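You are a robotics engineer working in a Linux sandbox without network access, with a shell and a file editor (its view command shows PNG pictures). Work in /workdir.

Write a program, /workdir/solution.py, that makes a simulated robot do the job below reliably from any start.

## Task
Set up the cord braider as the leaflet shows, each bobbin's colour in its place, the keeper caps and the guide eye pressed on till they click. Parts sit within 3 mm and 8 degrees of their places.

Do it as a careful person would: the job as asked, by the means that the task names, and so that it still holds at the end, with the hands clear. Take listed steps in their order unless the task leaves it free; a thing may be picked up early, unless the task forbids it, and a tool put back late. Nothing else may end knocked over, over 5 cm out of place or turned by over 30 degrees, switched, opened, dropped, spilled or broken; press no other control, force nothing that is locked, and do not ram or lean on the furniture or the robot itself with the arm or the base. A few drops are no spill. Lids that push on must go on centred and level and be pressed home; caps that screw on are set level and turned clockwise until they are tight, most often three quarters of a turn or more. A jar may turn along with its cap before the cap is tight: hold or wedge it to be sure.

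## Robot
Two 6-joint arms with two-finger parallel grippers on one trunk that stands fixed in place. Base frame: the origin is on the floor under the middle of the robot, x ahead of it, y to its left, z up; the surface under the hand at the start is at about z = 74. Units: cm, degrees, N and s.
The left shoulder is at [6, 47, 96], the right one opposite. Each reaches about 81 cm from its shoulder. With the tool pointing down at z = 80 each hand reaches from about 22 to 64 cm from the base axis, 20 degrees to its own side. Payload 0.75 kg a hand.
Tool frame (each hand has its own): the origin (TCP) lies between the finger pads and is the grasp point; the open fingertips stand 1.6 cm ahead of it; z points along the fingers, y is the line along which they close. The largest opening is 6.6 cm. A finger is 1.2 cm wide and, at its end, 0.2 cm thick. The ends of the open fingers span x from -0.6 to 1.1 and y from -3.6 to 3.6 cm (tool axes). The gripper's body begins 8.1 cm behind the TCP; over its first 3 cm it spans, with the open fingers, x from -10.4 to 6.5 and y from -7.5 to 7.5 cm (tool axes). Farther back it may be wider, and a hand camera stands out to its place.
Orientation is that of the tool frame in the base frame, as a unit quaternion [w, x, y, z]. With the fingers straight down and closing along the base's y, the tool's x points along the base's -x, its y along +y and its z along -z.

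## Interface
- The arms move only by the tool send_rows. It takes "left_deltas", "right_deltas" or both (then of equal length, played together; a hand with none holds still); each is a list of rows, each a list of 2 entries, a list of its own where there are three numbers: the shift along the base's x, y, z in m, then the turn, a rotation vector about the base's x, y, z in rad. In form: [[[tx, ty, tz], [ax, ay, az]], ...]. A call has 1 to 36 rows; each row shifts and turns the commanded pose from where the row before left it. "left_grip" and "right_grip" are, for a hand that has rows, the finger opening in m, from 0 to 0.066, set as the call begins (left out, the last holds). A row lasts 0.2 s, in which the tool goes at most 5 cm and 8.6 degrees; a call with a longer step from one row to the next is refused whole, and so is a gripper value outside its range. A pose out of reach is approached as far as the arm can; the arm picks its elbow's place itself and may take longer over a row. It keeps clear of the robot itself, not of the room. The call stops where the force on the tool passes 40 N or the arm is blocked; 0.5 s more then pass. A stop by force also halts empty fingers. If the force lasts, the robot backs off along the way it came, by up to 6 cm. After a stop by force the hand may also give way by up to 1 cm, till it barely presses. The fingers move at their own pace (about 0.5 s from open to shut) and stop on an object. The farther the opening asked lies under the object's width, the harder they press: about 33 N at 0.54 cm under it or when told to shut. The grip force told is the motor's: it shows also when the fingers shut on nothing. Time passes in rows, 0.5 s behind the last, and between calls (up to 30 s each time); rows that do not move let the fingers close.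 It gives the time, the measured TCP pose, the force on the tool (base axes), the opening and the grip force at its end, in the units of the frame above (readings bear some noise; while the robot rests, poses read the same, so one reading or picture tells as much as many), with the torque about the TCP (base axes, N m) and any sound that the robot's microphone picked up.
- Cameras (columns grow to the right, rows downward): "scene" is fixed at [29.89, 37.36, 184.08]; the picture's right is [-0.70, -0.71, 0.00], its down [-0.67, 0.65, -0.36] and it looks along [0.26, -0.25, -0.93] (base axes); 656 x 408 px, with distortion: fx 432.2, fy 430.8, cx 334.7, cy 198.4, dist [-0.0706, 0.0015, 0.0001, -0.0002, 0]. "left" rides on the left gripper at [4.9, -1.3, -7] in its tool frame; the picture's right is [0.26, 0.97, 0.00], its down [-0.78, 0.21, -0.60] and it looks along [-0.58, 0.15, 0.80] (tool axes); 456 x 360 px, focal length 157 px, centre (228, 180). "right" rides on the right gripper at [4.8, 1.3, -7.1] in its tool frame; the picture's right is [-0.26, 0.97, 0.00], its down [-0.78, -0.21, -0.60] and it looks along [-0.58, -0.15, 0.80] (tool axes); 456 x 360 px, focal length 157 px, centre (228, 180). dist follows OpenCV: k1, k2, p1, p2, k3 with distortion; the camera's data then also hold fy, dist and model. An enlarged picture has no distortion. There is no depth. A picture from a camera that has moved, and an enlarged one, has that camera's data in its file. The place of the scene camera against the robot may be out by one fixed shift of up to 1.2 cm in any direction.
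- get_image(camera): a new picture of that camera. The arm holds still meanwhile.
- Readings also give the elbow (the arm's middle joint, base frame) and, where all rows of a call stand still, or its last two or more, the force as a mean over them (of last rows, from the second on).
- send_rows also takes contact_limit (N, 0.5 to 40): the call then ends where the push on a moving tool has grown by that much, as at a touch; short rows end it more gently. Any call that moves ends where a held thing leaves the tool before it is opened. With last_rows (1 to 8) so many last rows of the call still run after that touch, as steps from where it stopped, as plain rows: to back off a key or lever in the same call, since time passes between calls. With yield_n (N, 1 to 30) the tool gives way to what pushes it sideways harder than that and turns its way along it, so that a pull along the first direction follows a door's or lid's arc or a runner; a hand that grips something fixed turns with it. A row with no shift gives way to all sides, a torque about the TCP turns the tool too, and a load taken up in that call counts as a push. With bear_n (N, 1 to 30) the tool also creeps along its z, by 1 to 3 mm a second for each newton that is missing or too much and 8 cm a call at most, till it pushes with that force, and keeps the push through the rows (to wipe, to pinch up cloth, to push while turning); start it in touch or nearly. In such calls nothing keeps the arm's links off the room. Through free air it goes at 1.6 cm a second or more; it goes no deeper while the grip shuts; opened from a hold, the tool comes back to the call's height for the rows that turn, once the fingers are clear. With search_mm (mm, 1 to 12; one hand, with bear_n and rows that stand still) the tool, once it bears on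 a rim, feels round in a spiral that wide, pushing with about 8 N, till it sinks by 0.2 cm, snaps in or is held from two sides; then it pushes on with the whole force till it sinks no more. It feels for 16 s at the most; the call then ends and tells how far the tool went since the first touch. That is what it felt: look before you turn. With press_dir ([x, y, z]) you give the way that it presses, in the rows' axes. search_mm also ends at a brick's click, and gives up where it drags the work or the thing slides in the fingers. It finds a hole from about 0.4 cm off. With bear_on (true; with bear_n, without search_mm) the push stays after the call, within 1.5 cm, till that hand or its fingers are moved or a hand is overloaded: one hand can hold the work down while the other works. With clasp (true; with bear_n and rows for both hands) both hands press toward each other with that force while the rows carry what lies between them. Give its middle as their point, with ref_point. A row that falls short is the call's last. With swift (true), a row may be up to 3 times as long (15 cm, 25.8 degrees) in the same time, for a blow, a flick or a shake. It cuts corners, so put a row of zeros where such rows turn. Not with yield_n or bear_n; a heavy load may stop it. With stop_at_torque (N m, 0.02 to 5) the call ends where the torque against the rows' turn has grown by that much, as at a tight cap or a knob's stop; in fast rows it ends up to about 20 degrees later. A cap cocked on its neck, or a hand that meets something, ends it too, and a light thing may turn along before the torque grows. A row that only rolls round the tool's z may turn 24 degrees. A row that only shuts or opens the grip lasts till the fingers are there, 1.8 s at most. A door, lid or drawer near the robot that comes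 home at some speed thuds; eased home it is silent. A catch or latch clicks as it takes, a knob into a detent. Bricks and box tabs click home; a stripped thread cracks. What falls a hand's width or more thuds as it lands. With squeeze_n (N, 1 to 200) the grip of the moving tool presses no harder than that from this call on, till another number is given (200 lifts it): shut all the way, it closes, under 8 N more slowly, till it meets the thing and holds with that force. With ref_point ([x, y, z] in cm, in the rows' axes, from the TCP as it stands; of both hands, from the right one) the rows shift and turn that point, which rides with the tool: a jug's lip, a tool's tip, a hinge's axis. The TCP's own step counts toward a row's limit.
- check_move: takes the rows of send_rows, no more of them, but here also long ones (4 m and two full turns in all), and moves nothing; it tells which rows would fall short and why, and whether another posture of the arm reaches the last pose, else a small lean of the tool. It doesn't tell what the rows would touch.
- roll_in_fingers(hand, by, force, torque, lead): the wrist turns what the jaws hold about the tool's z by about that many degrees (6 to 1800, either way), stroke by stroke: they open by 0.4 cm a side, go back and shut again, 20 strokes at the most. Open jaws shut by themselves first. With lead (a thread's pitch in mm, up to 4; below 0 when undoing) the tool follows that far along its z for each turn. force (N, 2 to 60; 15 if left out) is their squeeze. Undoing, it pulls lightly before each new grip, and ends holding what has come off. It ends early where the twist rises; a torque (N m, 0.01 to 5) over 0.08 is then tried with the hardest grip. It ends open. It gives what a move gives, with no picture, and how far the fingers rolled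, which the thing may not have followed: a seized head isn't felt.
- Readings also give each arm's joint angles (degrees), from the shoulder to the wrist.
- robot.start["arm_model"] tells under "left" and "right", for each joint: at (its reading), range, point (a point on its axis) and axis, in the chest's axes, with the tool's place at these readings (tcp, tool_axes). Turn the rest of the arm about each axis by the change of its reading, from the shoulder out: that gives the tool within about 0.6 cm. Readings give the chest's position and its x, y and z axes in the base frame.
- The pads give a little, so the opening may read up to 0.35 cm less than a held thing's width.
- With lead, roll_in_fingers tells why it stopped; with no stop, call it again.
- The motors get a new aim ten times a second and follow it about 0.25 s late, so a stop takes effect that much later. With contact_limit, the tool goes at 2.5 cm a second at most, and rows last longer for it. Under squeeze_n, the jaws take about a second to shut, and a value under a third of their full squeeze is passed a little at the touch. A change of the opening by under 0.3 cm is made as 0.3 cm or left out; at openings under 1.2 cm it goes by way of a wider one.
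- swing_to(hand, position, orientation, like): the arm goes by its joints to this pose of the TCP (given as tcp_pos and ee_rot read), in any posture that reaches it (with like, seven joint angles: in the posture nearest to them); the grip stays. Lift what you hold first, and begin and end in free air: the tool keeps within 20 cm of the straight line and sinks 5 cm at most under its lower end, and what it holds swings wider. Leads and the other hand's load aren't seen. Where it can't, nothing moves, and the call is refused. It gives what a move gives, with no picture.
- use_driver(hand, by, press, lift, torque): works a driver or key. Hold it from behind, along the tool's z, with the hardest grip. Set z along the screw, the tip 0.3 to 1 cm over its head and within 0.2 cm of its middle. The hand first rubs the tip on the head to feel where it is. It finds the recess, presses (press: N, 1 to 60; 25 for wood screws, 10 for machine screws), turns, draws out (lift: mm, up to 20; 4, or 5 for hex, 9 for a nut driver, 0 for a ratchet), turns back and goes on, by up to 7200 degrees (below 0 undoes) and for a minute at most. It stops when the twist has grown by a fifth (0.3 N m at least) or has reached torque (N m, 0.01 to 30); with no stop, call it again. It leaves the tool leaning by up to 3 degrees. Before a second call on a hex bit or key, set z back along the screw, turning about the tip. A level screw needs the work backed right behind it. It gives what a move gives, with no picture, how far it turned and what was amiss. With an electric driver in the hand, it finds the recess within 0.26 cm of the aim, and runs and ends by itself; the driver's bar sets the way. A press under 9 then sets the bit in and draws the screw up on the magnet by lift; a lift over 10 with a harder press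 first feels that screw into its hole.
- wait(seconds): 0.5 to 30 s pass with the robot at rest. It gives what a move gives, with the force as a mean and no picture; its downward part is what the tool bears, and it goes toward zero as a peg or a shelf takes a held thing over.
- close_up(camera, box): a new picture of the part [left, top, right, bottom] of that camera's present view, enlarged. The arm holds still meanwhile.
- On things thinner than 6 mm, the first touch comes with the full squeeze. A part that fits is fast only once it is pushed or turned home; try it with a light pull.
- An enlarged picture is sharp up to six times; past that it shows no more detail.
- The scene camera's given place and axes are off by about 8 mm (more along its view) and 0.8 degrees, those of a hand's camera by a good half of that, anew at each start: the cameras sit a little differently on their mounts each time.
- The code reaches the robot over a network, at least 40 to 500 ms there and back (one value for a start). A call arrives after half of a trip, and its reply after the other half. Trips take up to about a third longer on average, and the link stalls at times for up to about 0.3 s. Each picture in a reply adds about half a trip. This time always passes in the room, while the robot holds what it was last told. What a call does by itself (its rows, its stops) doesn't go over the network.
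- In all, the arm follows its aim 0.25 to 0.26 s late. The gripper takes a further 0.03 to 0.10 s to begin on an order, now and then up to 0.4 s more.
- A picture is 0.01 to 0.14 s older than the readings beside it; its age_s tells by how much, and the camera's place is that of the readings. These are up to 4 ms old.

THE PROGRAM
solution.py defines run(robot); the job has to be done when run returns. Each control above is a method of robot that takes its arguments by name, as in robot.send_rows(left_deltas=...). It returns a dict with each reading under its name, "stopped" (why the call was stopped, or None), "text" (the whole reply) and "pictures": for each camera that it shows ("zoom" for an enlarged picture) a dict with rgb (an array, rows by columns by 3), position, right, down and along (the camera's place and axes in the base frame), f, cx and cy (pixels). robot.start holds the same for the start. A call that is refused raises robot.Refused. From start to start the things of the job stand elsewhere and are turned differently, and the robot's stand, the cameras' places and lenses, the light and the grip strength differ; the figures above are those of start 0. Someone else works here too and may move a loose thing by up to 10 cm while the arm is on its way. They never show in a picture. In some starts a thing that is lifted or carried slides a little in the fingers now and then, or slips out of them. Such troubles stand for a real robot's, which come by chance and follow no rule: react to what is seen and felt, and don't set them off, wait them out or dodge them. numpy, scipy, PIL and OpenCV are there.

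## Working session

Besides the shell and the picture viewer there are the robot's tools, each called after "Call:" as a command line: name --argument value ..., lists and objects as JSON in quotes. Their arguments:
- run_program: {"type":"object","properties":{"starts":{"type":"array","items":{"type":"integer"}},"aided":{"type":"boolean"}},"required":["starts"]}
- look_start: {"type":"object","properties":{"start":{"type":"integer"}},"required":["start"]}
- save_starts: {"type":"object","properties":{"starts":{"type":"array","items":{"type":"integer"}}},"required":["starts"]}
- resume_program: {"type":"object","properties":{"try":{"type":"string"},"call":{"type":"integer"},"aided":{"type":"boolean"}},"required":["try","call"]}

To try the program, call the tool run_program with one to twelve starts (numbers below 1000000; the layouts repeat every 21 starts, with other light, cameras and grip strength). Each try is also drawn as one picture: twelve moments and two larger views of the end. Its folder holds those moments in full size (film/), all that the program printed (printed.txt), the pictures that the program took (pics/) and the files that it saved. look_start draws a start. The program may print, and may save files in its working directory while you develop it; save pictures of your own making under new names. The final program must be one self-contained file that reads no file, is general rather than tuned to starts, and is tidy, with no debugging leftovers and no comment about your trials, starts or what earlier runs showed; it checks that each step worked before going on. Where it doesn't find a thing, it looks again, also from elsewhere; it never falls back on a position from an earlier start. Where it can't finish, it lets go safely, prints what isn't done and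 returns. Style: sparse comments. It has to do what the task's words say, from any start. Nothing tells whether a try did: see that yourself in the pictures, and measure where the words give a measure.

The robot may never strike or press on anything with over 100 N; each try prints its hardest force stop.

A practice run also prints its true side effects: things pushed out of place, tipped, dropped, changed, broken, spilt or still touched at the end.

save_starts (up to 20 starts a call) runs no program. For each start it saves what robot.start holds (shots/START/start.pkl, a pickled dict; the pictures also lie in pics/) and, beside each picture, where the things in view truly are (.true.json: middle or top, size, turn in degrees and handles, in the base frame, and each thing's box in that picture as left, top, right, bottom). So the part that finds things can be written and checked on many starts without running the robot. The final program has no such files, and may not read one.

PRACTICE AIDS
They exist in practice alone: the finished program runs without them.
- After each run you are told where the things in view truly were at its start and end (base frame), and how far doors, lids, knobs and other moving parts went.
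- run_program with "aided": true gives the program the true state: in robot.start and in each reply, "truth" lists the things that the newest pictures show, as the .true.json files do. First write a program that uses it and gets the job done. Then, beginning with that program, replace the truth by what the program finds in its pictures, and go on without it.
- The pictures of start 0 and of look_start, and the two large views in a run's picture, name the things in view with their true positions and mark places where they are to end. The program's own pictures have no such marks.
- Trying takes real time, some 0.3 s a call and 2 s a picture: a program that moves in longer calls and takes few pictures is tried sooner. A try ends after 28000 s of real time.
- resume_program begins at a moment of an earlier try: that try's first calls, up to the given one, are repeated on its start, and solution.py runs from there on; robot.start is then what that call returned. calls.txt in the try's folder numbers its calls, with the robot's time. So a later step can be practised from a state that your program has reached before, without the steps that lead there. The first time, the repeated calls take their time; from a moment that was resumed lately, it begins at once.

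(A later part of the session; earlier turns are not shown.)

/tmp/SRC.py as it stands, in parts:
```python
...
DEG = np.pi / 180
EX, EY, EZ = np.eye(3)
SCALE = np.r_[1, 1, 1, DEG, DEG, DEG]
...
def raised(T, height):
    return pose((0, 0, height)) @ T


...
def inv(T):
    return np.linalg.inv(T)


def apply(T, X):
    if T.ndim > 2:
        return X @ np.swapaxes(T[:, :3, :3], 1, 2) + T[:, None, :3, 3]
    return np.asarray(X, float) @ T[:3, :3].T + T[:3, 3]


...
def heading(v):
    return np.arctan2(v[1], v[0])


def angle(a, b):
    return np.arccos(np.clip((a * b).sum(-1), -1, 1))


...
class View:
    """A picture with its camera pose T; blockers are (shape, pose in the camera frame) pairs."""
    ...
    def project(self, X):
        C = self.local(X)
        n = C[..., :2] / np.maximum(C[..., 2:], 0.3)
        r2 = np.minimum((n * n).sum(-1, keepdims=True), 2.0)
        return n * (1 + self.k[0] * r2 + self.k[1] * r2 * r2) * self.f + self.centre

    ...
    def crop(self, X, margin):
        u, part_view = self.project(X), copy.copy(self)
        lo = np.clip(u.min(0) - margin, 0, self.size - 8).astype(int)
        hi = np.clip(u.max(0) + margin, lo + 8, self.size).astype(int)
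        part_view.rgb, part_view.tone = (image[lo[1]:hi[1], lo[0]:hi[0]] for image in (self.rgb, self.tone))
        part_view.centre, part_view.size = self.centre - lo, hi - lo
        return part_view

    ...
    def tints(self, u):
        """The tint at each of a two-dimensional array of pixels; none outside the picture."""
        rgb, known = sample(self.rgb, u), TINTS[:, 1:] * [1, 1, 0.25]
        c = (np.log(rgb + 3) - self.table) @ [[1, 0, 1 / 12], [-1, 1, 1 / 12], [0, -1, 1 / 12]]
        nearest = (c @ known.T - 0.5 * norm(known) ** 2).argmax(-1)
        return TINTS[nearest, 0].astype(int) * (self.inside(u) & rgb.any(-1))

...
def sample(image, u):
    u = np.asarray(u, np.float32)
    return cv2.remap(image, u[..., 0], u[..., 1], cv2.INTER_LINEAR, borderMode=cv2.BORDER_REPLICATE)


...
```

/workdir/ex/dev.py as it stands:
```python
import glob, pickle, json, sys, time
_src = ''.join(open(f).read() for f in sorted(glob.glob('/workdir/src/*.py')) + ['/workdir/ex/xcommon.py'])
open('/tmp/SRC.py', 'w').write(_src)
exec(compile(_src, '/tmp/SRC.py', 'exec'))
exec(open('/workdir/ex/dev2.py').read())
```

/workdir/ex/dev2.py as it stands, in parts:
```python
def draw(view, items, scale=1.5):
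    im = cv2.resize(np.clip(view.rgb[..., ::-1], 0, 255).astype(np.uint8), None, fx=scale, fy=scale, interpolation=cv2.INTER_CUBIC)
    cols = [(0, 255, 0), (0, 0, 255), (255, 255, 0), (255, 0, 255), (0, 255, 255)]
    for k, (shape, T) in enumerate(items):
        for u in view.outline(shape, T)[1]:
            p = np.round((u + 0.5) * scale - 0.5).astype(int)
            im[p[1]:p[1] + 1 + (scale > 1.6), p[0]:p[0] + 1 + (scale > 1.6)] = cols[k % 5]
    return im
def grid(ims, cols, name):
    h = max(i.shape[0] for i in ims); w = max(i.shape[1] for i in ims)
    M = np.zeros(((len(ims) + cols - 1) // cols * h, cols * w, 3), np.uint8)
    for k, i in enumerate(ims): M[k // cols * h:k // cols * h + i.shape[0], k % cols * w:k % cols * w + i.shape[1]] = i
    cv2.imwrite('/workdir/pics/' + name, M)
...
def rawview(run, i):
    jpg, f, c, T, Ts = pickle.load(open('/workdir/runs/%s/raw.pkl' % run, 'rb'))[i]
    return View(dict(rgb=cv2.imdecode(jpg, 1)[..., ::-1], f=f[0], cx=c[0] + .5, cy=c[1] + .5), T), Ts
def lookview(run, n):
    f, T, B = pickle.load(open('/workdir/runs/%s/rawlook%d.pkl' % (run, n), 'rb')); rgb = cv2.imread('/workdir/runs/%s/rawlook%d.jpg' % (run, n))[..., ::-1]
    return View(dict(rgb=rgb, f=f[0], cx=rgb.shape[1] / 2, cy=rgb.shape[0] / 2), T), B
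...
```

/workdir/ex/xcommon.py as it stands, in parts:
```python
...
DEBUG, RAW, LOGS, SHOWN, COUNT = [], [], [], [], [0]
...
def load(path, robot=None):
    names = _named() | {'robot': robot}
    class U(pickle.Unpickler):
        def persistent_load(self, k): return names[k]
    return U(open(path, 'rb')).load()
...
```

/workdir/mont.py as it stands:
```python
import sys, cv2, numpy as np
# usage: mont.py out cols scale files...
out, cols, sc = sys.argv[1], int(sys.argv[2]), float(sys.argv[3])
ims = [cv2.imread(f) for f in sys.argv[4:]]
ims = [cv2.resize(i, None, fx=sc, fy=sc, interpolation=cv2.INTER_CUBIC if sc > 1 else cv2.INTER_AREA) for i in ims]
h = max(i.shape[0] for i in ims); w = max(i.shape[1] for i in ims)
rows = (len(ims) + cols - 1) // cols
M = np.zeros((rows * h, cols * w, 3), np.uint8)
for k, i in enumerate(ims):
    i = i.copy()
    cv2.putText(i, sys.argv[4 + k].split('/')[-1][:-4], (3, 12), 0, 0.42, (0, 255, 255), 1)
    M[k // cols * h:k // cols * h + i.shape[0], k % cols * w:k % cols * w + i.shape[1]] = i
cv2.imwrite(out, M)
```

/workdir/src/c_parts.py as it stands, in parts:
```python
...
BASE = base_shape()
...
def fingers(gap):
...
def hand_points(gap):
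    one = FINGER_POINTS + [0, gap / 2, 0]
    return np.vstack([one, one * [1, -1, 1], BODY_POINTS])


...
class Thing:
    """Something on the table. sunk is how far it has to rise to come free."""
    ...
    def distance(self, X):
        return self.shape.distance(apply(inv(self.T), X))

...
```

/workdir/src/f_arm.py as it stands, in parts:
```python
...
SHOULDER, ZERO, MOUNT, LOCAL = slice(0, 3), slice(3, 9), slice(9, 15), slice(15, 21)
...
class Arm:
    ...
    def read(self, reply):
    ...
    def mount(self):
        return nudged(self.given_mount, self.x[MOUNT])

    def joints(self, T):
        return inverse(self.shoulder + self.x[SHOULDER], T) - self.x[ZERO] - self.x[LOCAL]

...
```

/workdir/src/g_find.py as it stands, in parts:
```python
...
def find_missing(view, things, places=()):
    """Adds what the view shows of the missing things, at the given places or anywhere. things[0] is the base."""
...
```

View /workdir/m.png

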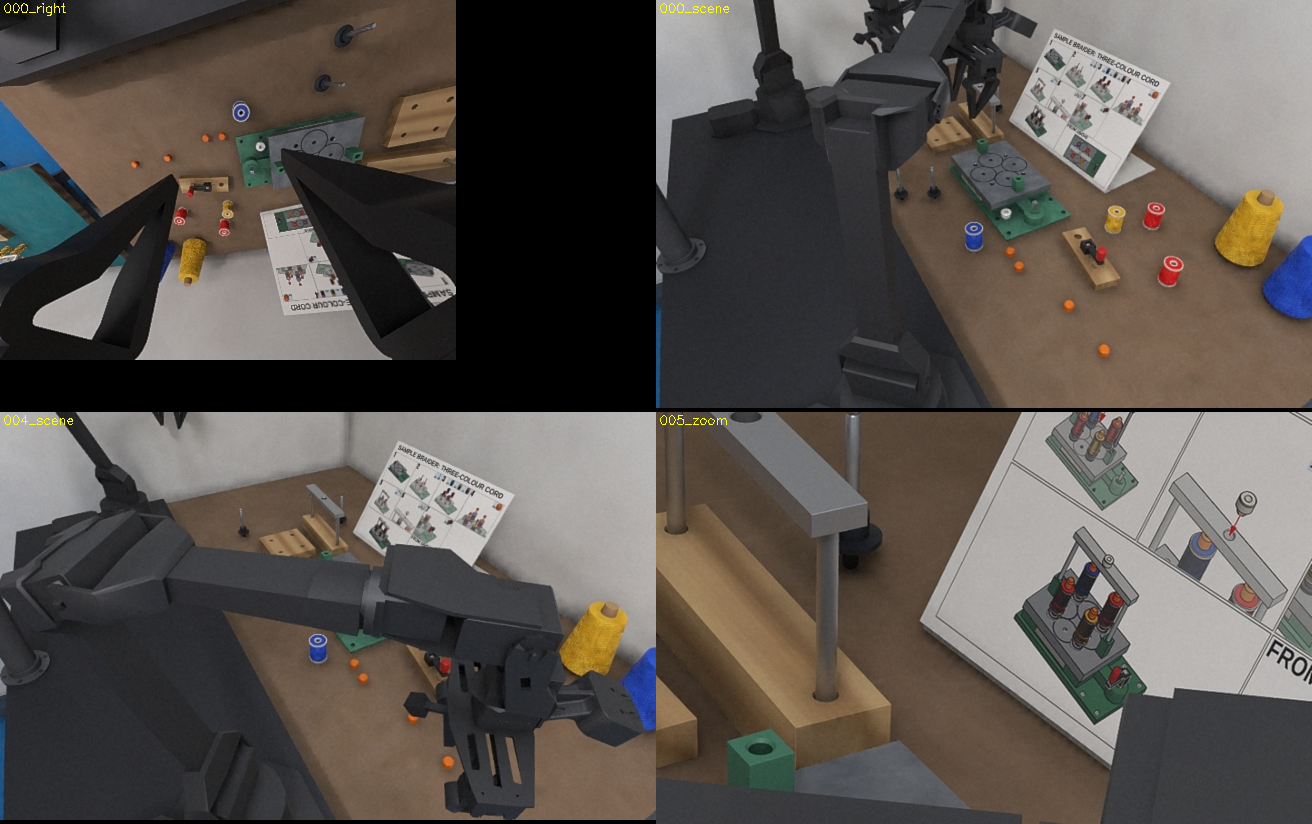

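```bash
cd /workdir; python - <<'E'
import json,glob,numpy as np
out={}
for f in glob.glob('shots/*/pics/000_scene.json')+glob.glob('runs/*/pics/000_scene.json'):
    s=int(f.split('/')[1].split('start')[-1]); out[s]=json.load(open(f))
print('; '.join('%d:%s f%.0f'%(s,np.round(out[s]['position']).astype(int).tolist(),out[s]['f']) for s in sorted(out)))
E
python mont.py m.png 3 0.66 runs/020_start54/pics/000_scene.png runs/020_start54/pics/004_scene.png runs/020_start42/pics/004_scene.png  runs/020_start52/pics/004_scene.png runs/020_start60/pics/004_scene.png runs/020_start70/pics/004_scene.png
```

```text
0:[30, 37, 184] f432; 1:[-6, -22, 215] f528; 2:[23, -89, 146] f428; 3:[16, 5, 182] f497; 4:[15, 6, 185] f473; 5:[-6, -58, 199] f528; 6:[20, -9, 188] f528; 7:[26, -59, 163] f440; 8:[12, -44, 188] f476; 9:[-3, 7, 220] f528; 10:[18, 16, 184] f362; 11:[19, 6, 196] f474; 12:[25, -17, 178] f433; 13:[25, -8, 186] f457; 14:[-4, -15, 225] f528; 15:[-4, -66, 198] f505; 16:[24, 6, 183] f403; 17:[17, -7, 197] f528; 18:[7, -33, 219] f528; 19:[18, -18, 188] f439; 21:[25, 12, 187] f447; 25:[10, -21, 182] f528; 28:[23, 0, 189] f426; 30:[-12, -15, 215] f528; 31:[22, 7, 187] f371; 33:[21, -41, 164] f450; 35:[2, -34, 224] f528; 39:[5, -30, 219] f528; 42:[22, 35, 183] f445; 46:[5, -75, 144] f441; 49:[24, -16, 186] f458; 52:[7, -42, 218] f528; 53:[19, 25, 195] f479; 54:[12, -8, 215] f528; 60:[2, -85, 196] f496; 69:[-3, -12, 218] f528; 70:[14, -2, 187] f458
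```

View /workdir/m.png

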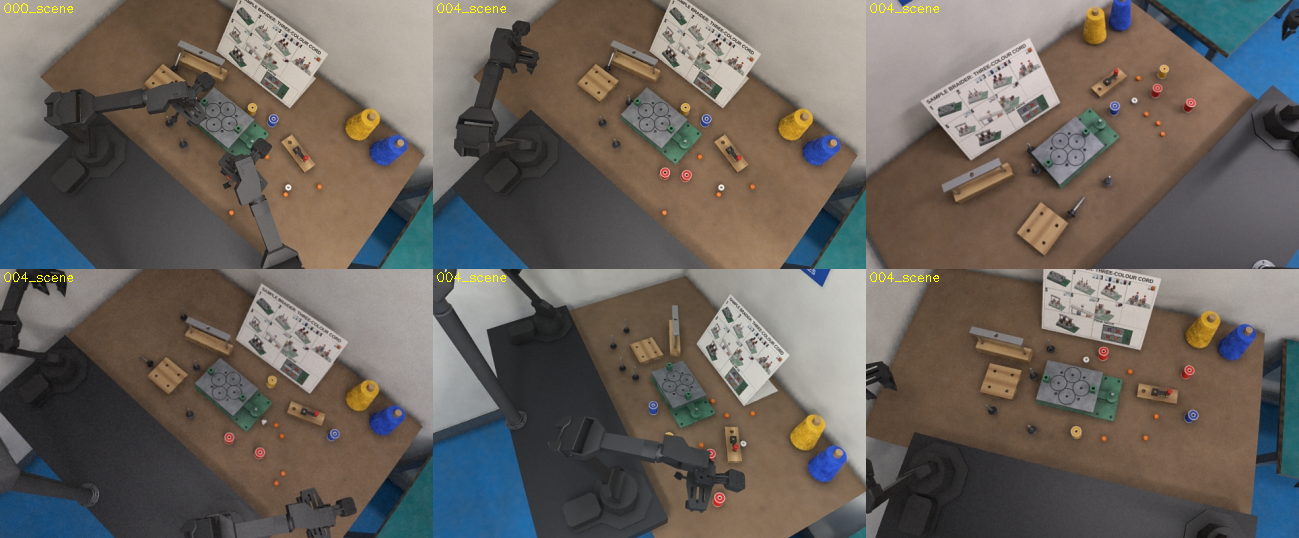

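```bash
cd /workdir; cat > ex/t10.py <<'E'
exec(open('/workdir/ex/dev.py').read())
v,B=lookview('020_start54',0); print(B[:3,3])
a=v.crop(np.array([[15,-14,74],[30,2,74.],[15,2,74],[30,-14,74]]),5)
things=[Thing(BASE,B)]; LOGS.clear(); find_missing(v,things)
for l in LOGS:
    if l[0]=='keeper cap': print(l[1][:3,3],round(l[1][2,2],1),np.round(l[2:],2))
im=[draw(a,[],2), cv2.resize(cv2.imread('/workdir/runs/020_start54/look2.jpg'),None,fx=.4,fy=.4,interpolation=cv2.INTER_AREA)]
grid(im,2,'m.png')
E
python ex/t10.py; grep -n "moved? keeper" -B8 -A2 runs/020_start42/notes.txt | cut -c1-150 | tail -24; grep -n "6[45][0-9]\.. s" runs/020_start42/calls.txt | tail -22 | tr '\n' ';'; ls runs/020_start42/pics/*.png | tail -16 | tr '\n' ' '
```

```text
[49.56 22.91 78.6 ]
[ 42.73 -16.81  73.99] 1.0 [  0.88 198.     0.92   1.     1.     0.  ]
[ 41.98 -17.08  74.94] -0.0 [  0.52 220.     0.89   1.     1.     0.  ]
[ 42.67 -16.8   75.16] -1.0 [  0.74 180.     1.     1.     1.     0.  ]
[49.8  -1.57 73.99] 1.0 [  0.84 199.     1.     1.     1.     0.  ]
[49.05 -1.79 74.94] 0.0 [  0.51 219.     0.97   1.     1.     0.  ]
[49.69 -1.62 75.15] -1.0 [  0.75 180.     1.     1.     1.     0.  ]
[ 54.04 -25.25  73.99] 1.0 [  0.87 199.     1.     1.     1.     0.  ]
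[ 53.24 -25.05  74.94] -0.0 [  0.52 217.     1.     1.     1.     0.  ]
[ 53.99 -25.23  75.16] -1.0 [  0.76 180.     1.     1.     1.     0.  ]
215-   relaxed [-0.04 -0.12  0.2 ] rot 0.3 aim [ 0.14  0.53 -1.4 ] F [-4.31  8.45  1.53] gap 0.48
216- sight #44 0.44 346 own 0.82 [ 0.02  0.55 -0.07  0.01 -0.09  1.14]
217-TROUBLE the carrier is not where it was put t 607.7
218-LOOK 6 missing [] tipped [('carrier', array([23.59, -5.86, 75.95]), np.float64(-0.18))] t 614.4
219-LOOK 7 missing [] tipped [('carrier', array([23.72, -6.11, 75.92]), np.float64(-0.18))] t 628.8
220-CK 329
221-cost 14.7
222-right carrier [23.72 -6.11 75.92] -> [48.63 12.79 77.  ] lean 44 t 635.2
223:  moved? keeper cap [ 37.97 -17.29  73.99] 0.75 1.0 0.27977094054222107
224-TROUBLE the keeper cap has been moved t 650.8
225-LOOK 8 missing [] tipped [('carrier', array([23.72, -6.11, 75.92]), np.float64(-0.18))] t 656.1
226-CK 344
227-cost 14.7
228-right carrier [23.72 -6.11 75.92] -> [48.63 12.79 77.  ] lean 44 t 656.1
229:  moved? keeper cap [ 37.97 -17.29  73.99] 0.8611111111111112 1.0 0.2712554335594177
330:330 644.0 s send_rows;331:331 650.8 s send_rows;332:332 650.9 s get_image;333:333 651.0 s close_up;334:334 656.1 s send_rows;335:335 656.1 s get_image;336:336 656.5 s get_image;337:337 657.0 s close_up;338:338 657.4 s close_up;339:339 657.9 s close_up;340:340 658.3 s close_up;341:341 658.9 s close_up;342:342 659.3 s close_up;343:343 659.9 s close_up;runs/020_start42/pics/361_zoom.png runs/020_start42/pics/362_zoom.png runs/020_start42/pics/367_scene.png runs/020_start42/pics/368_zoom.png runs/020_start42/pics/370_scene.png runs/020_start42/pics/371_scene.png runs/020_start42/pics/372_zoom.png runs/020_start42/pics/373_zoom.png runs/020_start42/pics/374_zoom.png runs/020_start42/pics/375_zoom.png runs/020_start42/pics/376_zoom.png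 runs/020_start42/pics/377_zoom.png runs/020_start42/pics/378_zoom.png runs/020_start42/pics/379_zoom.png runs/020_start42/pics/382_scene.png runs/020_start42/pics/383_zoom.png 
```

View /workdir/pics/m.png

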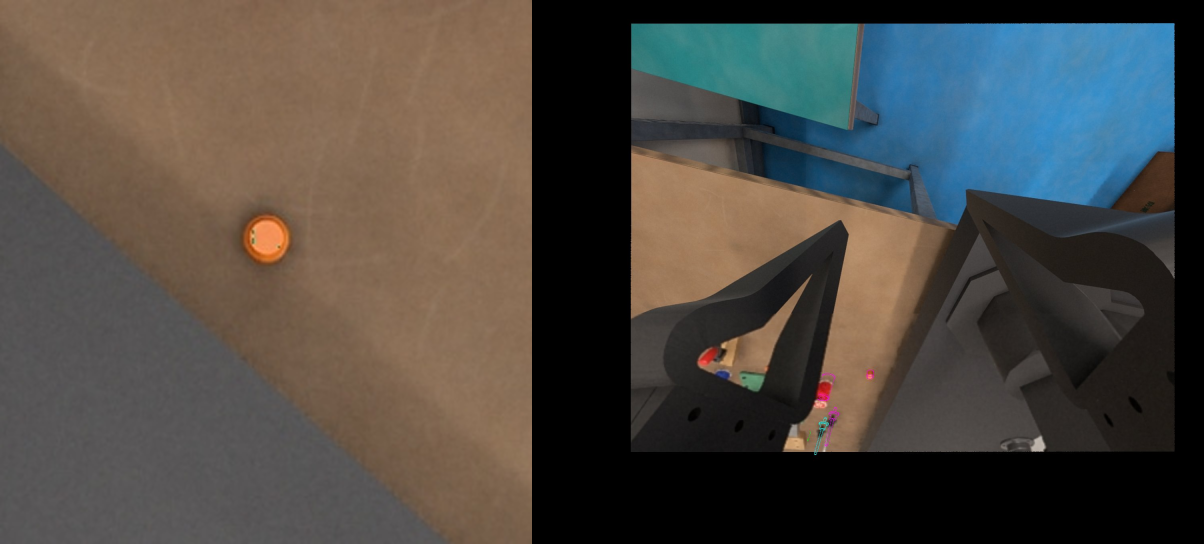

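```bash
cd /workdir; cat > ex/t10.py <<'E'
exec(open('/workdir/ex/dev.py').read())
v,B=lookview('020_start54',0)
for p in [(23.3,-5.1,75.5),(42.73,-16.81,75.5),(49.8,-1.57,75.5)]:
    u=v.project(np.array(p)); g=u+np.stack(np.meshgrid(np.arange(-12,13,3),np.arange(-3,4,3)),-1)
    rgb=sample(v.rgb,g); print(np.log2(v.tints(g)[1]).astype(int), rgb[1,4], (np.log(rgb[1,4] + 3) - v.table) @ [[1, 0, 1 / 12], [-1, 1, 1 / 12], [0, -1, 1 / 12]])
E
python ex/t10.py; python mont.py m.png 2 0.8 runs/020_start42/pics/{367_scene,368_zoom}.png
```

```text
[1 5 1 1 1 1 1 5 5] [243.67 144.    87.33] [0.29 0.23 0.11]
[5 5 5 5 5 5 5 5 1] [244.65 137.5   67.41] [0.34 0.44 0.08]
[5 5 5 5 5 5 5 5 0] [233.08 125.09  53.09] [0.38 0.57 0.05]
```

View /workdir/m.png

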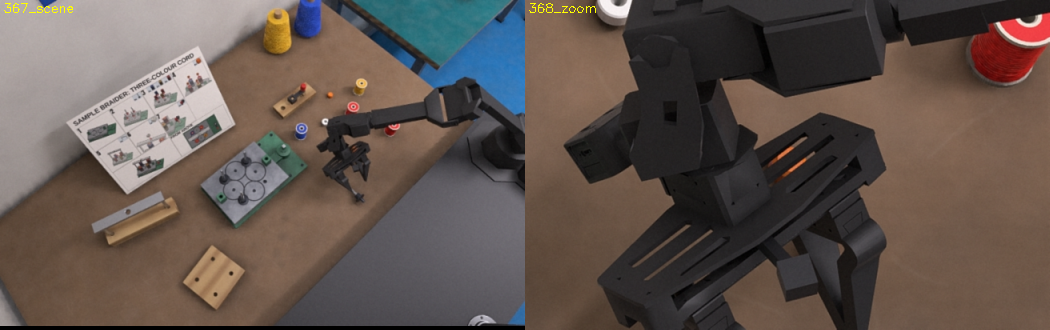

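```bash
cd /workdir; grep -v "^    go\|creep" runs/020_start42/notes.txt | cut -c1-135 | sed -n '28,175p' | grep -v "^ base\|^CK"
```

```text
cost 6.2
left carrier [62.84 27.38 73.99] -> [57.43 12.76 77.  ] lean 16 t 155.2
 sight #6 0.80 236 own 1.00 [-0.19  0.64 -0.18 -0.24 -0.62 -0.02]
 sight #7 0.82 226 own 0.99 [ 0.09  0.   -0.02 -0.18 -0.06 -0.01]
 sight #8 0.81 194 own 0.98 [-0.06 -0.03  0.06 -0.05  0.27 -0.02]
 at grasp [-0.11  0.02 -0.04  0.1   0.08 -0.39]
 gap 0.69 0.8
 held #9 0.51 290 [ 0.02  0.3   0.19  0.89 -1.54  1.44] gap 0.69
 held #10 0.78 284 [ -1.63   0.02   0.29  -0.19 -24.55   0.07] gap 0.69
TROUBLE no straight way for the left hand t 200.2
 held #11 0.82 294 [ 0.    0.01 -0.1  -0.49 -0.62 -0.21] gap 0.69
 held #12 0.84 294 [-0.02  0.01  0.03 -0.13 -0.01 -0.01] gap 0.69
   enter [-0.13  0.02  1.03] rot 0.1 aim [-0.07  0.21 -1.21] F [-2.21  0.69  0.15] gap 0.69
   enter [-0.13  0.03  0.76] rot 0.1 aim [ 0.15  0.17 -0.98] F [-8.48  3.08 -0.21] gap 0.69
   home [-0.06  0.03  0.06] rot 0.1 aim [ 0.05  0.17 -1.37] F [-4.05  1.4   2.31] gap 0.69
   relaxed [-0.08  0.03  0.05] rot 0.2 aim [ 0.09  0.16 -0.67] F [-3.99  1.48 -0.88] gap 0.69
 sight #13 0.82 318 own 0.91 [-0.01  0.01 -0.08  0.07 -0.04  0.  ]
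cost 6.3
left carrier [55.49 31.   74.  ] -> [57.43 12.76 77.  ] lean 16 t 239.1
 sight #14 0.86 368 own 0.78 [ 0.06 -0.62  0.1  -1.18 -0.19  0.02]
 sight #15 0.83 353 own 0.74 [-0.01  0.04  0.03 -0.02  0.04 -0.05]
 sight #16 0.79 349 own 0.79 [ 0.01  0.02 -0.03 -0.14  0.   -0.03]
 at grasp [ 0.03 -0.01  0.01 -0.29  0.06  0.  ]
 gap 0.66 0.8
 held #17 0.75 304 [-0.    0.34  0.18 -0.35 -2.03  0.93] gap 0.69
 held #18 0.76 307 [ 0.    0.02  0.1  -0.02  0.65  0.03] gap 0.69
 held #19 0.75 305 [ 0.02 -0.    0.01  0.2   0.43  0.08] gap 0.69
   enter [-0.07  0.12  0.06] rot 0.4 aim [-0.18  0.39 -1.28] F [ 6.89 -5.09  1.22] gap 0.69
   home [ 0.02  0.08 -0.09] rot 0.8 aim [-0.3   0.44 -2.23] F [ 2.23 -2.21  8.73] gap 0.66
   relaxed [ 0.01  0.09 -0.08] rot 0.8 aim [-0.28  0.41 -1.54] F [-0.22 -0.06  3.89] gap 0.69
 sight #20 0.84 306 own 0.99 [-0.02  0.01 -0.09 -0.05  0.52  0.01]
cost 5.2
left carrier [34.27 14.08 73.98] -> [48.63 12.79 77.  ] lean 1 t 304.6
 sight #21 0.87 371 own 0.90 [-0.12  0.48 -0.1   0.99 -0.69 -0.18]
 sight #22 0.86 364 own 0.84 [ 0.   -0.01  0.07 -0.13 -0.06 -0.01]
 sight #23 0.85 358 own 0.86 [-0.   -0.   -0.01 -0.04  0.18  0.04]
 at grasp [ 0.02 -0.06  0.03  0.01  0.02  0.24]
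 gap 1.86 0.8
TROUBLE the fingers did not close on the carrier t 331.3
LOOK 2 missing [] tipped [] t 336.3
cost 5.2
left carrier [34.26 14.21 73.97] -> [48.63 12.79 77.  ] lean 1 t 336.3
 sight #24 0.89 367 own 0.75 [ 0.07  0.29 -0.11  0.5  -0.89 -0.01]
 sight #25 0.86 363 own 0.77 [-0.01  0.04  0.03  0.16  0.34  0.03]
 sight #26 0.87 358 own 0.75 [-0.03 -0.04 -0.01 -0.02  0.17  0.07]
 at grasp [-0.   -0.03  0.03 -0.2  -0.07 -0.01]
 gap 1.86 0.8
TROUBLE the fingers did not close on the carrier t 373.6
LOOK 3 missing [] tipped [] t 378.6
cost 5.2
left carrier [34.31 14.21 73.97] -> [48.63 12.79 77.  ] lean 0 t 378.6
 sight #27 0.90 368 own 0.70 [-0.02 -0.18 -0.06 -0.14 -0.49  0.1 ]
 sight #28 0.85 363 own 0.74 [ 0.02  0.07  0.02 -0.21 -0.01 -0.  ]
 sight #29 0.85 362 own 0.70 [-0.02  0.01 -0.01  0.4   0.12 -0.  ]
 at grasp [-0.08 -0.02  0.1  -0.13  0.01  0.02]
 gap 1.8 0.8
TROUBLE the fingers did not close on the carrier t 417.1
LOOK 4 missing [] tipped [('carrier', array([35.73, 13.85, 75.93]), np.float64(-0.18))] t 422.1
LOOK 5 missing [] tipped [('carrier', array([35.7 , 14.24, 75.78]), np.float64(-0.18))] t 436.6
cost 25.1
left carrier [35.7  14.24 75.78] -> [48.63 12.79 77.  ] lean 12 t 442.8
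 sight #30 0.83 358 own 0.89 [-0.08 -0.09  0.02 -0.03 -0.07  0.1 ]
 sight #31 0.82 356 own 0.85 [-0.02  0.01  0.09 -0.07 -0.1  -0.1 ]
 sight #32 0.84 353 own 0.82 [-0.01 -0.01  0.05  0.01  0.02 -0.02]
 at grasp [-0.19 -0.19  0.15 -0.12 -0.03 -0.18]
 gap 0.51 0.8
 held #33 0.67 323 [ 0.13  0.38 -0.35  0.16  2.25  1.12] gap 0.48
 held #34 0.73 324 [-0.01 -0.    0.06  0.   -0.1   0.25] gap 0.48
 held #35 0.73 324 [-0.    0.01  0.01 -0.    0.01  0.03] gap 0.48
   enter [ 0.21 -0.38  2.3 ] rot 2.4 aim [-0.34  0.34 -2.73] F [-4.42  6.55 14.13] gap 0.48
 held #36 0.73 323 [-0.01  0.   -0.06  0.01  0.58 -0.  ] gap 0.48
   enter [ 0.28 -0.25  2.31] rot 2.1 aim [-0.15  0.44 -2.53] F [-4.57  5.93 14.52] gap 0.48
 held #37 0.71 323 [-0.02  0.01 -0.15  0.01  1.51  0.09] gap 0.48
   enter [ 0.08 -0.16  2.34] rot 2.2 aim [ 0.01  0.36 -2.55] F [-5.13  6.44 15.17] gap 0.48
 held #38 0.75 321 [-0.02  0.   -0.2   0.03  1.93  0.06] gap 0.48
   enter [ 0.24 -0.16  2.35] rot 2.6 aim [ 0.05  0.42 -2.55] F [-5.35  6.74 16.25] gap 0.48
 held #39 0.71 316 [-0.04  0.   -0.18  0.02  1.95 -0.04] gap 0.48
   enter [ 0.12 -0.29  2.41] rot 2.5 aim [-0.42  0.18 -2.77] F [-4.52  6.85 16.58] gap 0.48
 held #40 0.74 311 [-0.02  0.01 -0.08  0.02  0.79  0.1 ] gap 0.48
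   enter [ 0.2  -0.19  2.4 ] rot 2.1 aim [-0.11  0.7  -3.11] F [-4.17  5.56 16.81] gap 0.48
 held #41 0.71 305 [-0.05 -0.01 -0.17  0.01  1.76 -0.06] gap 0.48
   enter [ 0.37 -0.49  2.44] rot 2.4 aim [-0.11  1.03 -2.89] F [-6.1   6.85 17.02] gap 0.48
TROUBLE the carrier does not go in t 576.7
TROUBLE the carrier cannot be brought to its place as it is held t 580.3
 held #42 0.70 297 [-0.02  0.02 -0.25  0.07  1.95  0.25] gap 0.48
 held #43 0.73 298 [ 0.   -0.    0.    0.    0.12 -0.05] gap 0.48
   enter [-0.05 -0.14  0.21] rot 0.4 aim [ 0.15  0.56 -1.91] F [-1.68  3.69  5.66] gap 0.48
   home [-0.04 -0.15  0.21] rot 0.5 aim [ 0.14  0.58 -2.11] F [-2.46  4.81  7.4 ] gap 0.48
   relaxed [-0.04 -0.12  0.2 ] rot 0.3 aim [ 0.14  0.53 -1.4 ] F [-4.31  8.45  1.53] gap 0.48
 sight #44 0.44 346 own 0.82 [ 0.02  0.55 -0.07  0.01 -0.09  1.14]
TROUBLE the carrier is not where it was put t 607.7
LOOK 6 missing [] tipped [('carrier', array([23.59, -5.86, 75.95]), np.float64(-0.18))] t 614.4
LOOK 7 missing [] tipped [('carrier', array([23.72, -6.11, 75.92]), np.float64(-0.18))] t 628.8
cost 14.7
right carrier [23.72 -6.11 75.92] -> [48.63 12.79 77.  ] lean 44 t 635.2
  moved? keeper cap [ 37.97 -17.29  73.99] 0.75 1.0 0.27977094054222107
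TROUBLE the keeper cap has been moved t 650.8
LOOK 8 missing [] tipped [('carrier', array([23.72, -6.11, 75.92]), np.float64(-0.18))] t 656.1
cost 14.7
right carrier [23.72 -6.11 75.92] -> [48.63 12.79 77.  ] lean 44 t 656.1
  moved? keeper cap [ 37.97 -17.29  73.99] 0.8611111111111112 1.0 0.2712554335594177
```

```bash
cd /workdir; head -16 runs/020_start42/notes.txt | cut -c1-120; grep -h "fingers [01]" runs/020_start*/notes.txt | tr '\n' ' '; for s in 42 52 60 70; do grep "^ held" runs/020_start$s/notes.txt | head -3 | cut -c1-90; done;  cd runs/020_start42; python ../../mont.py /workdir/m.png 3 1 dbg0{09,10,17,23,32,33,35,41,44}.jpg
```

```text
LOOK 0 missing [] tipped [('carrier', array([34.44, 33.47, 75.98]), np.float64(-0.17))] t 7.4
 fingers 0.91
 base 0.92 1039 [ 1.06 -0.19 -0.65  0.65 -0.38 -1.81]
 base 0.93 1121 [ 0.83  0.42  0.04 -0.1  -0.41  0.55]
 base 0.89 1121 [ 0.2  -0.15  0.16  0.14 -0.62  0.74]
 fingers 1.00
 base 0.91 1174 [ 1.03 -1.36 -0.46 -0.44  0.77 -1.53]
 base 0.92 1145 [-0.16  0.5   0.04  0.47  0.53  0.44]
 base 0.92 1086 [ 0.01  0.19  0.11  0.09  0.19 -0.02]
LOOK 1 missing [] tipped [('carrier', array([33.82, 33.47, 75.91]), np.float64(-0.18))] t 80.0
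CK 35
cost 15.7
left carrier [33.82 33.47 75.91] -> [48.66 21.59 77.  ] lean 45 t 87.4
  moved? carrier [33.82 33.47 75.91] 0.5734781726729811 0.9999999999999997 0.8269898891448975
 sight #0 0.83 343 own 0.97 [-0.43  0.96 -0.17 -1.29 -0.22 -0.52]
    go [ 0.12 -0.13  0.08 -0.04 -0.13  0.15]
 fingers 0.91  fingers 1.00  fingers 1.00  fingers 0.99  fingers 1.00  fingers 0.99  fingers 0.91  fingers 0.97  fingers 0.95  fingers 0.97  held #3 0.77 164 [-0.14  0.17 -0.11  1.05 -2.56  1.9 ] gap 0.69
 held #4 0.64 163 [-0.19  0.02 -0.09 -0.27 -1.05 -0.36] gap 0.69
 held #9 0.51 290 [ 0.02  0.3   0.19  0.89 -1.54  1.44] gap 0.69
 held #3 0.77 299 [-0.02 -0.02  0.02 -0.05 -0.11  0.09] gap 0.67
 held #4 0.80 299 [-0.04  0.02  0.1  -0.03 -0.48  0.06] gap 0.67
 held #5 0.78 299 [ 0.02 -0.01 -0.05  0.04  0.14 -0.04] gap 0.67
 held #3 0.80 327 [ 0.06  0.39 -0.04 -0.17  1.15  0.98] gap 0.68
 held #4 0.78 329 [ 0.01  0.    0.01 -0.01  0.27  0.04] gap 0.68
 held #5 0.78 328 [-0.01  0.01  0.01 -0.03 -0.05  0.06] gap 0.68
 held #3 0.73 250 [-0.05 -0.02  0.08  0.19 -0.26 -0.17] gap 2.22
 held #4 0.78 249 [-0.    0.02  0.01 -0.3  -0.13  0.15] gap 2.22
 held #5 0.82 248 [-0.    0.    0.01  0.05 -0.02 -0.04] gap 2.22
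```

View /workdir/m.png

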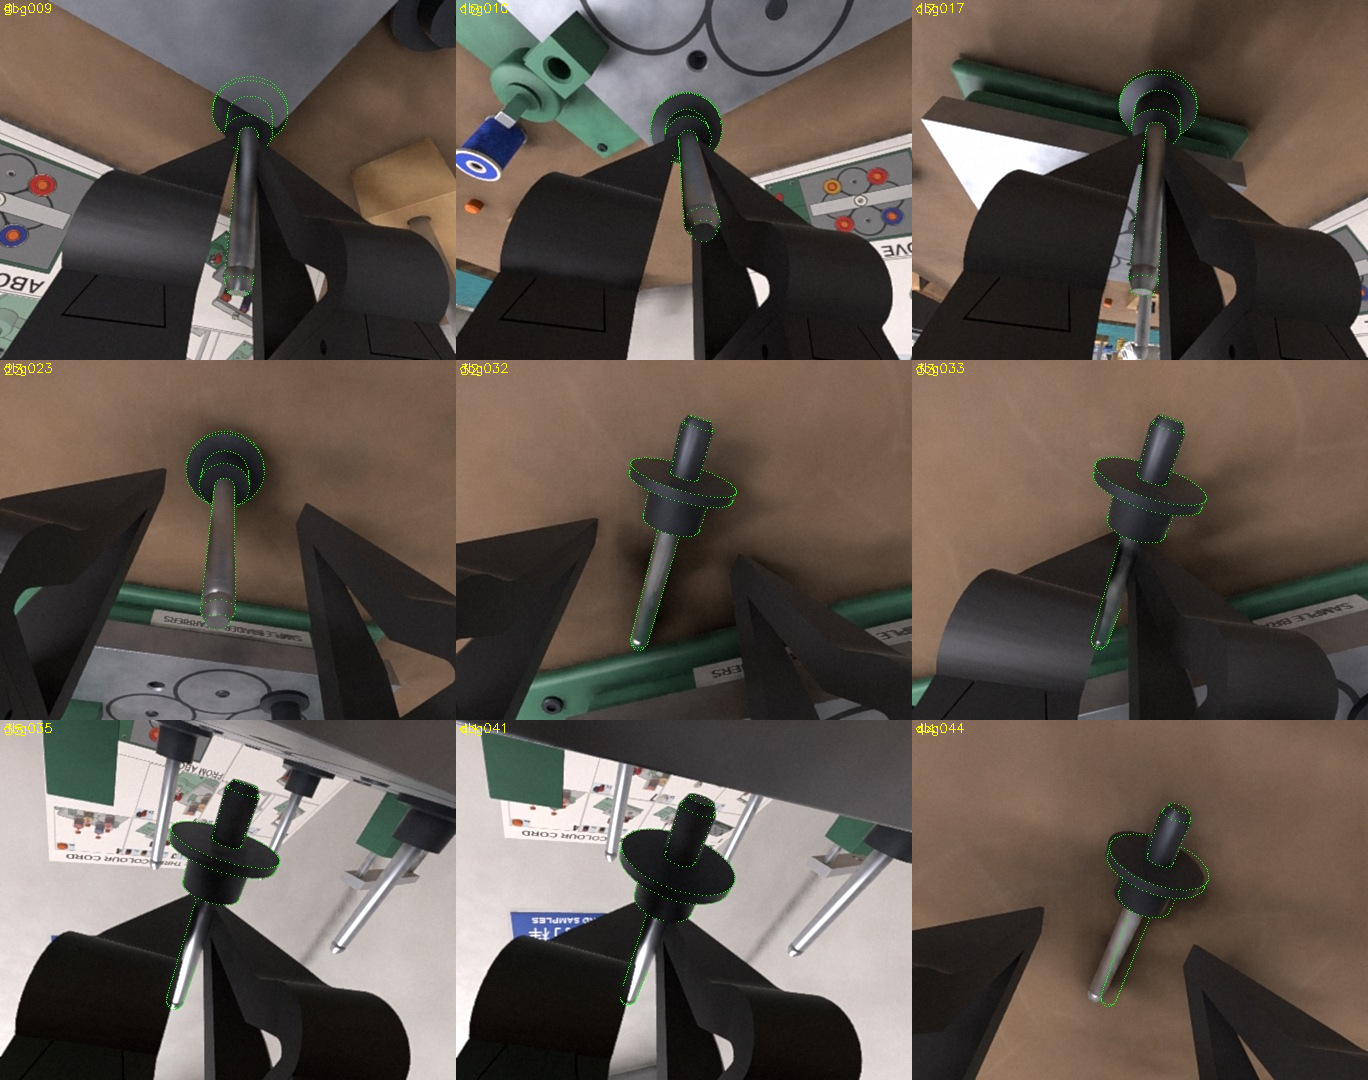

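```bash
cd /workdir; cat > ex/t11.py <<'E'
exec(open('/workdir/ex/dev.py').read())
def ck(run,i=0):
    fs=sorted(glob.glob('/workdir/runs/%s/ck*.pkl'%run),key=lambda f:int(f.split('ck')[-1][:-4])); return load(fs[i])
def pic(f):
    d=json.load(open(f[:-4]+'.json')); d['rgb']=cv2.imread(f)[...,::-1]; return d
if __name__=='__main__':
  ims=[]
  for run in ('020_start42','020_start60','020_start52'):
    job=ck(run)
    zs=[f for f in sorted(glob.glob('/workdir/runs/%s/pics/*_zoom.png'%run)) if pic(f)['rgb'].shape[1]==456]
    arm=job.arms[0]; d=pic(zs[0]); print(run,arm.x[MOUNT]/SCALE,job.arms[1].x[MOUNT]/SCALE)
    v=View(d,arm.mount()); sh=copy.copy(fingers(6.6)); sh.hulls=[]
    ims.append(draw(v,[(sh,np.eye(4))],1.5))
  job=ck('020_start42',-4); arm=job.arms[0]
  v,Ts=rawview('020_start42',41); T=v.T@inv(arm.mount()); T=raised(T,2.35-3.6); print('lean',angle(T[:3,2],-EZ)/DEG,T[:3,3],heading(T[:3,2])/DEG)
  P=apply(T,hand_points(.5)); print('lowest',P[P[:,2].argmin()],hand_points(.5)[P[:,2].argmin()]); d=job.base.distance(P); print(d.min(),hand_points(.5)[d.argmin()], arm.joints(T)/DEG)
  grid(ims,2,'m.png')
E
python ex/t11.py
```

```text
020_start42 [ 0.69  0.21 -0.55  0.72 -0.13  1.68] [-0.57 -0.08  0.27 -0.22 -0.16  0.46]
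020_start60 [ 0.14  0.44 -0.95  0.09  0.04  0.85] [-0.56  0.25  0.36  0.01 -0.19  0.  ]
020_start52 [-0.11 -0.3  -0.38 -0.62  0.11 -0.2 ] [-0.02  0.11  0.4   0.12  0.06  0.37]
lean 96.96901926795351 [47.94 12.33 83.72] 19.82238994717413
lowest [40.63 11.87 76.16] [ 6.6  2.2 -7.9]
1.6169486145972236 [ 5.6 -2.2 -6.6] [ -60.01   63.73   77.27  103.11   89.15 -141.51]
```

View /workdir/pics/m.png

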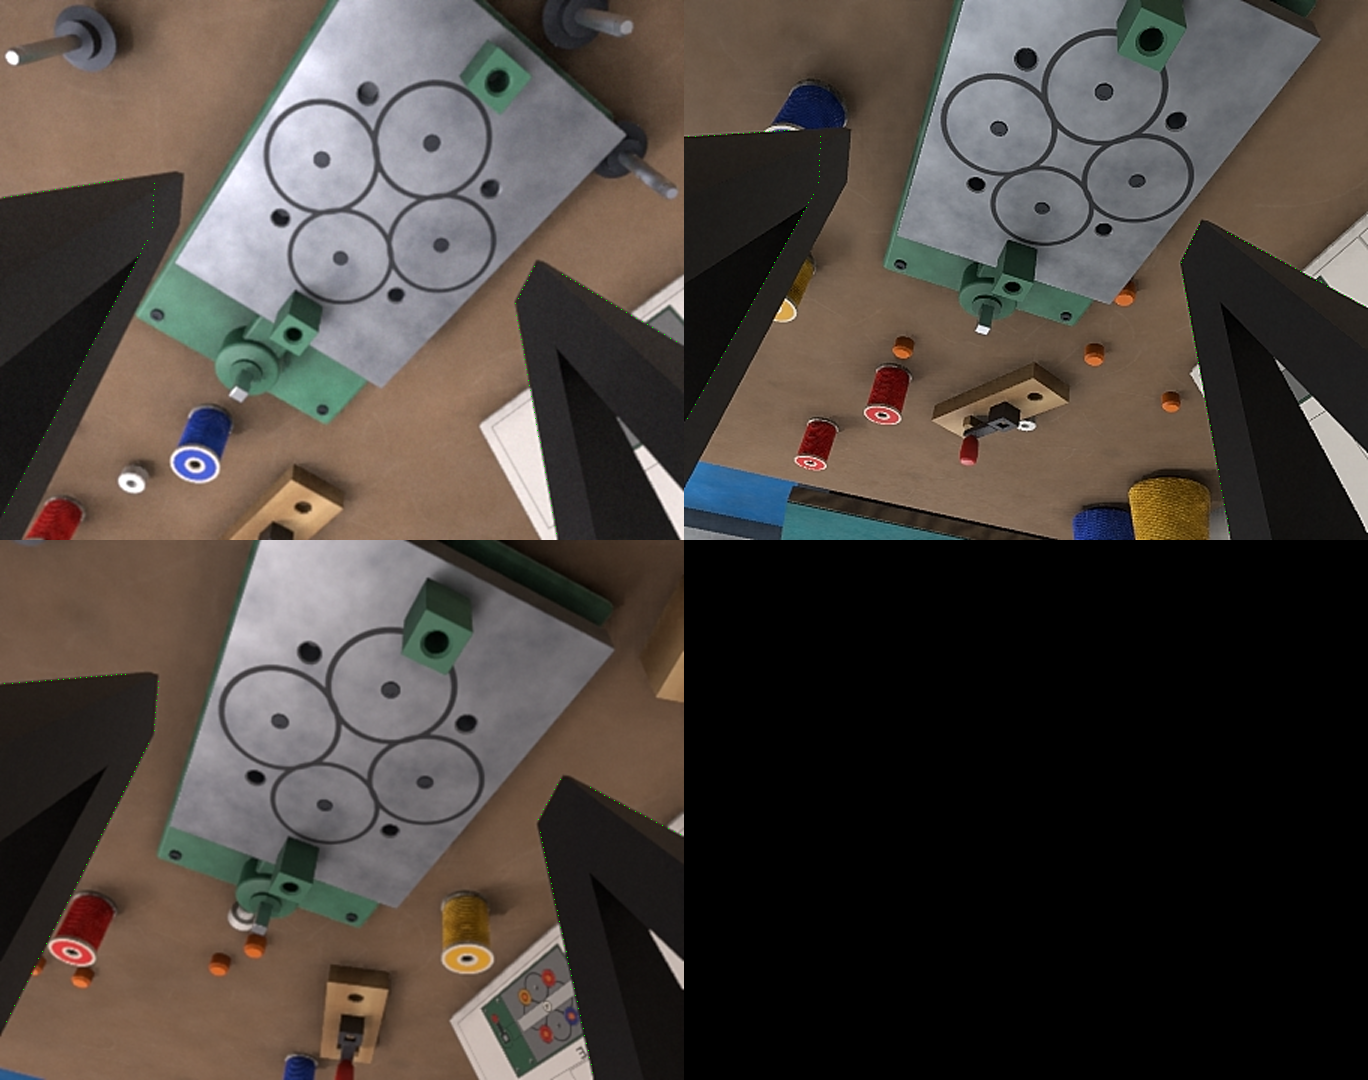

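```bash
cd /workdir; grep -A12 "carrier \[35.7  14.24" runs/020_start42/notes.txt | grep -c x >/dev/null; sed -n '/carrier \[35.7  14.24/,/does not go in/p' runs/020_start42/notes.txt | grep "^ base" | head -4; echo; sed -n '/guide arch \[/,/guide eye/p' runs/020_start52/notes.txt | grep -v "^    go\|creep\|^ base 0.[89]" | cut -c1-135 | head -64
```

```text
 base 0.43 138 [ 0.3  -0.25  0.75  0.13 -0.21 -0.02]
 base 0.35 723 [ 0.05  0.16  0.71 -0.26 -0.46  1.87]
 base 0.28 623 [-0.39 -0.42  0.42 -1.04 -0.58  1.21]
 base 0.42 704 [ 0.26  0.73  0.71  0.11 -0.54  0.83]

left guide arch [60.2  14.03 74.45] -> [49.   -7.28 78.7 ] lean 41 t 904.7
 sight #77 0.93 235 own 1.00 [ 0.1  -0.05  0.02 -0.01 -0.01 -0.07]
 sight #78 0.80 255 own 1.00 [ 0.03 -0.15 -0.03 -0.04 -0.02 -0.19]
 sight #79 0.76 265 own 1.00 [ 0.01 -0.11 -0.07 -0.05 -0.02  0.08]
 at grasp [ 0.03 -0.07  0.11 -0.15 -0.14 -0.06]
 gap 2.75 2.95
 held #80 0.85 226 [-0.32 -0.04  0.04  0.08 -1.75  0.11] gap 2.75
TROUBLE the guide arch cannot be brought to its place as it is held t 936.0
 held #81 0.86 219 [ 0.05 -0.01 -0.05  0.05 -0.    0.07] gap 2.75
 legs #82 0.90 398 [-0.    0.11 -0.04 -0.06 -0.13  0.31]
 held #83 0.85 230 [-0.12  0.01  0.06  0.11  0.21  0.14] gap 2.75
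 legs #84 0.88 381 [-0.14  0.12 -0.09 -0.21  0.01  0.19]
   enter [ 0.16 -0.    3.35] rot 1.6 aim [-0.3   0.25 -2.57] F [ 3.33 -0.13  9.25] gap 2.75
 held #85 0.82 227 [-0.25  0.06  0.03  0.08 -0.44  0.1 ] gap 2.75
 legs #86 0.89 392 [-0.17  0.13 -0.06 -0.26 -0.13  0.35]
   enter [ 0.17 -0.07  3.37] rot 1.7 aim [-0.32  0.28 -2.49] F [ 2.91  0.31 10.79] gap 2.75
 held #87 0.70 197 [-0.12  0.05 -0.12  0.03 -0.33  0.03] gap 2.75
 legs #88 0.89 390 [-0.09 -0.22 -0.13 -0.71 -0.15 -0.09]
   enter [ 0.18 -0.09  3.45] rot 1.4 aim [-0.22  0.49 -2.68] F [0.26 0.16 5.67] gap 2.75
   enter [ 0.23 -0.12  3.43] rot 1.6 aim [-0.64  0.06 -3.07] F [-1.38  1.91  6.6 ] gap 2.75
 held #89 0.75 227 [-0.32  0.21  0.15  0.12 -0.49  0.14] gap 2.75
 legs #90 0.88 385 [-0.35  0.01 -0.02 -0.44 -0.01  0.11]
   enter [ 0.09 -0.11  3.45] rot 1.4 aim [-0.33  0.34 -3.27] F [-0.86  1.42  7.16] gap 2.75
 held #91 0.78 221 [ 0.79  0.33 -0.61  0.11 -0.34  0.14] gap 2.75
 legs #92 0.75 385 [ 0.12 -0.65  0.   -0.45 -0.18  0.27]
   enter [ 0.14 -0.13  3.46] rot 1.7 aim [-0.52 -0.11 -2.19] F [ 4.85 -0.53  6.95] gap 2.75
 held #93 0.82 234 [-0.61  0.07  0.42  0.11 -0.02  0.15] gap 2.75
 legs #94 0.92 387 [-0.32  0.16 -0.01 -0.34 -0.07  0.45]
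   enter [ 0.06 -0.15  3.43] rot 1.3 aim [-0.13  0.47 -2.46] F [ 2.63 -0.08  9.11] gap 2.75
 held #95 0.72 154 [ 0.05  0.09 -0.28 -0.03  0.3  -0.04] gap 2.75
 legs #96 0.88 396 [-0.04 -0.31 -0.21 -0.93 -0.15  0.04]
   enter [ 0.28 -0.01  3.42] rot 1.6 aim [-0.64 -0.13 -2.6 ] F [3.63 1.09 9.18] gap 2.75
TROUBLE the guide arch does not go in t 1070.6
TROUBLE there is nowhere to leave the guide arch t 1070.6
 held #97 0.74 156 [ 0.05  0.11 -0.31 -0.01  0.56 -0.02] gap 2.75
 legs #98 0.91 424 [ 0.35 -0.41 -0.15 -0.71 -0.22 -0.52]
   enter [ 0.17 -0.05  3.54] rot 1.8 aim [-0.35  0.14 -2.9 ] F [ 4.5 -0.2  9. ] gap 2.75
 held #99 0.84 239 [-0.19 -0.06  0.15  0.08 -0.22  0.12] gap 2.75
 legs #100 0.90 443 [-0.1   0.22 -0.12 -0.1   0.11  0.2 ]
   enter [-0.24  0.03  2.03] rot 0.2 aim [ 0.01  0.14 -1.56] F [ 1.01 -0.67 -1.02] gap 2.75
   home [-0.24  0.22 -0.05] rot 0.6 aim [-0.08 -0.01 -2.38] F [-1.45  3.27  8.08] gap 2.75
   relaxed [-0.24  0.24 -0.04] rot 0.6 aim [-0.06 -0.04 -1.69] F [-4.03  3.45  4.01] gap 2.75
 sight #101 0.92 237 own 1.00 [-0.41  0.04  0.13 -0.03 -0.01 -0.5 ]
CK 560
cost 15.0
left guide arch [59.78 14.06 74.59] -> [49.   -7.28 78.7 ] lean 41 t 1126.0
 sight #102 0.97 292 own 0.96 [ 0.05 -0.04  0.02 -0.03  0.   -0.11]
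 sight #103 0.95 288 own 0.96 [ 0.01 -0.05  0.04 -0.02 -0.01 -0.05]
 sight #104 1.00 273 own 0.96 [-0.03  0.05 -0.15 -0.04 -0.01 -0.01]
 at grasp [-0.05  0.03 -0.09 -0.04  0.27 -0.09]
 gap 2.75 2.95
 held #105 1.00 238 [ 0.21 -0.03  0.14  0.04  1.4  -0.07] gap 2.75
TROUBLE the guide arch cannot be brought to its place as it is held t 1152.1
 held #106 1.00 238 [ 0.03  0.    0.01  0.05  0.14 -0.08] gap 2.75
 legs #107 0.92 416 [ 0.15  0.11  0.08  0.23 -0.36  0.07]
   enter [ 0.17 -0.22  3.45] rot 1.8 aim [-0.43  0.28 -2.52] F [2.05 0.32 7.93] gap 2.75
 held #108 1.00 235 [ 0.16  0.08  0.16 -0.02  0.93  0.01] gap 2.75
 legs #109 0.92 412 [-0.    0.12 -0.08  0.4   0.2  -0.05]
   enter [ 0.14 -0.15  2.56] rot 0.7 aim [ 0.19  0.39 -1.45] F [-1.21  0.46 -0.52] gap 2.75
   home [ 0.2  -0.1   0.13] rot 1.3 aim [ 0.07  0.36 -1.93] F [-0.96  1.31  1.28] gap 2.75
   relaxed [ 0.18 -0.06  0.12] rot 1.2 aim [ 0.1   0.32 -1.21] F [-3.07  1.18 -1.32] gap 2.75
 sight #110 0.96 292 own 0.96 [ 0.02  0.09  0.03 -0.03 -0.01 -0.42]
CK 607
cost 21.0
```

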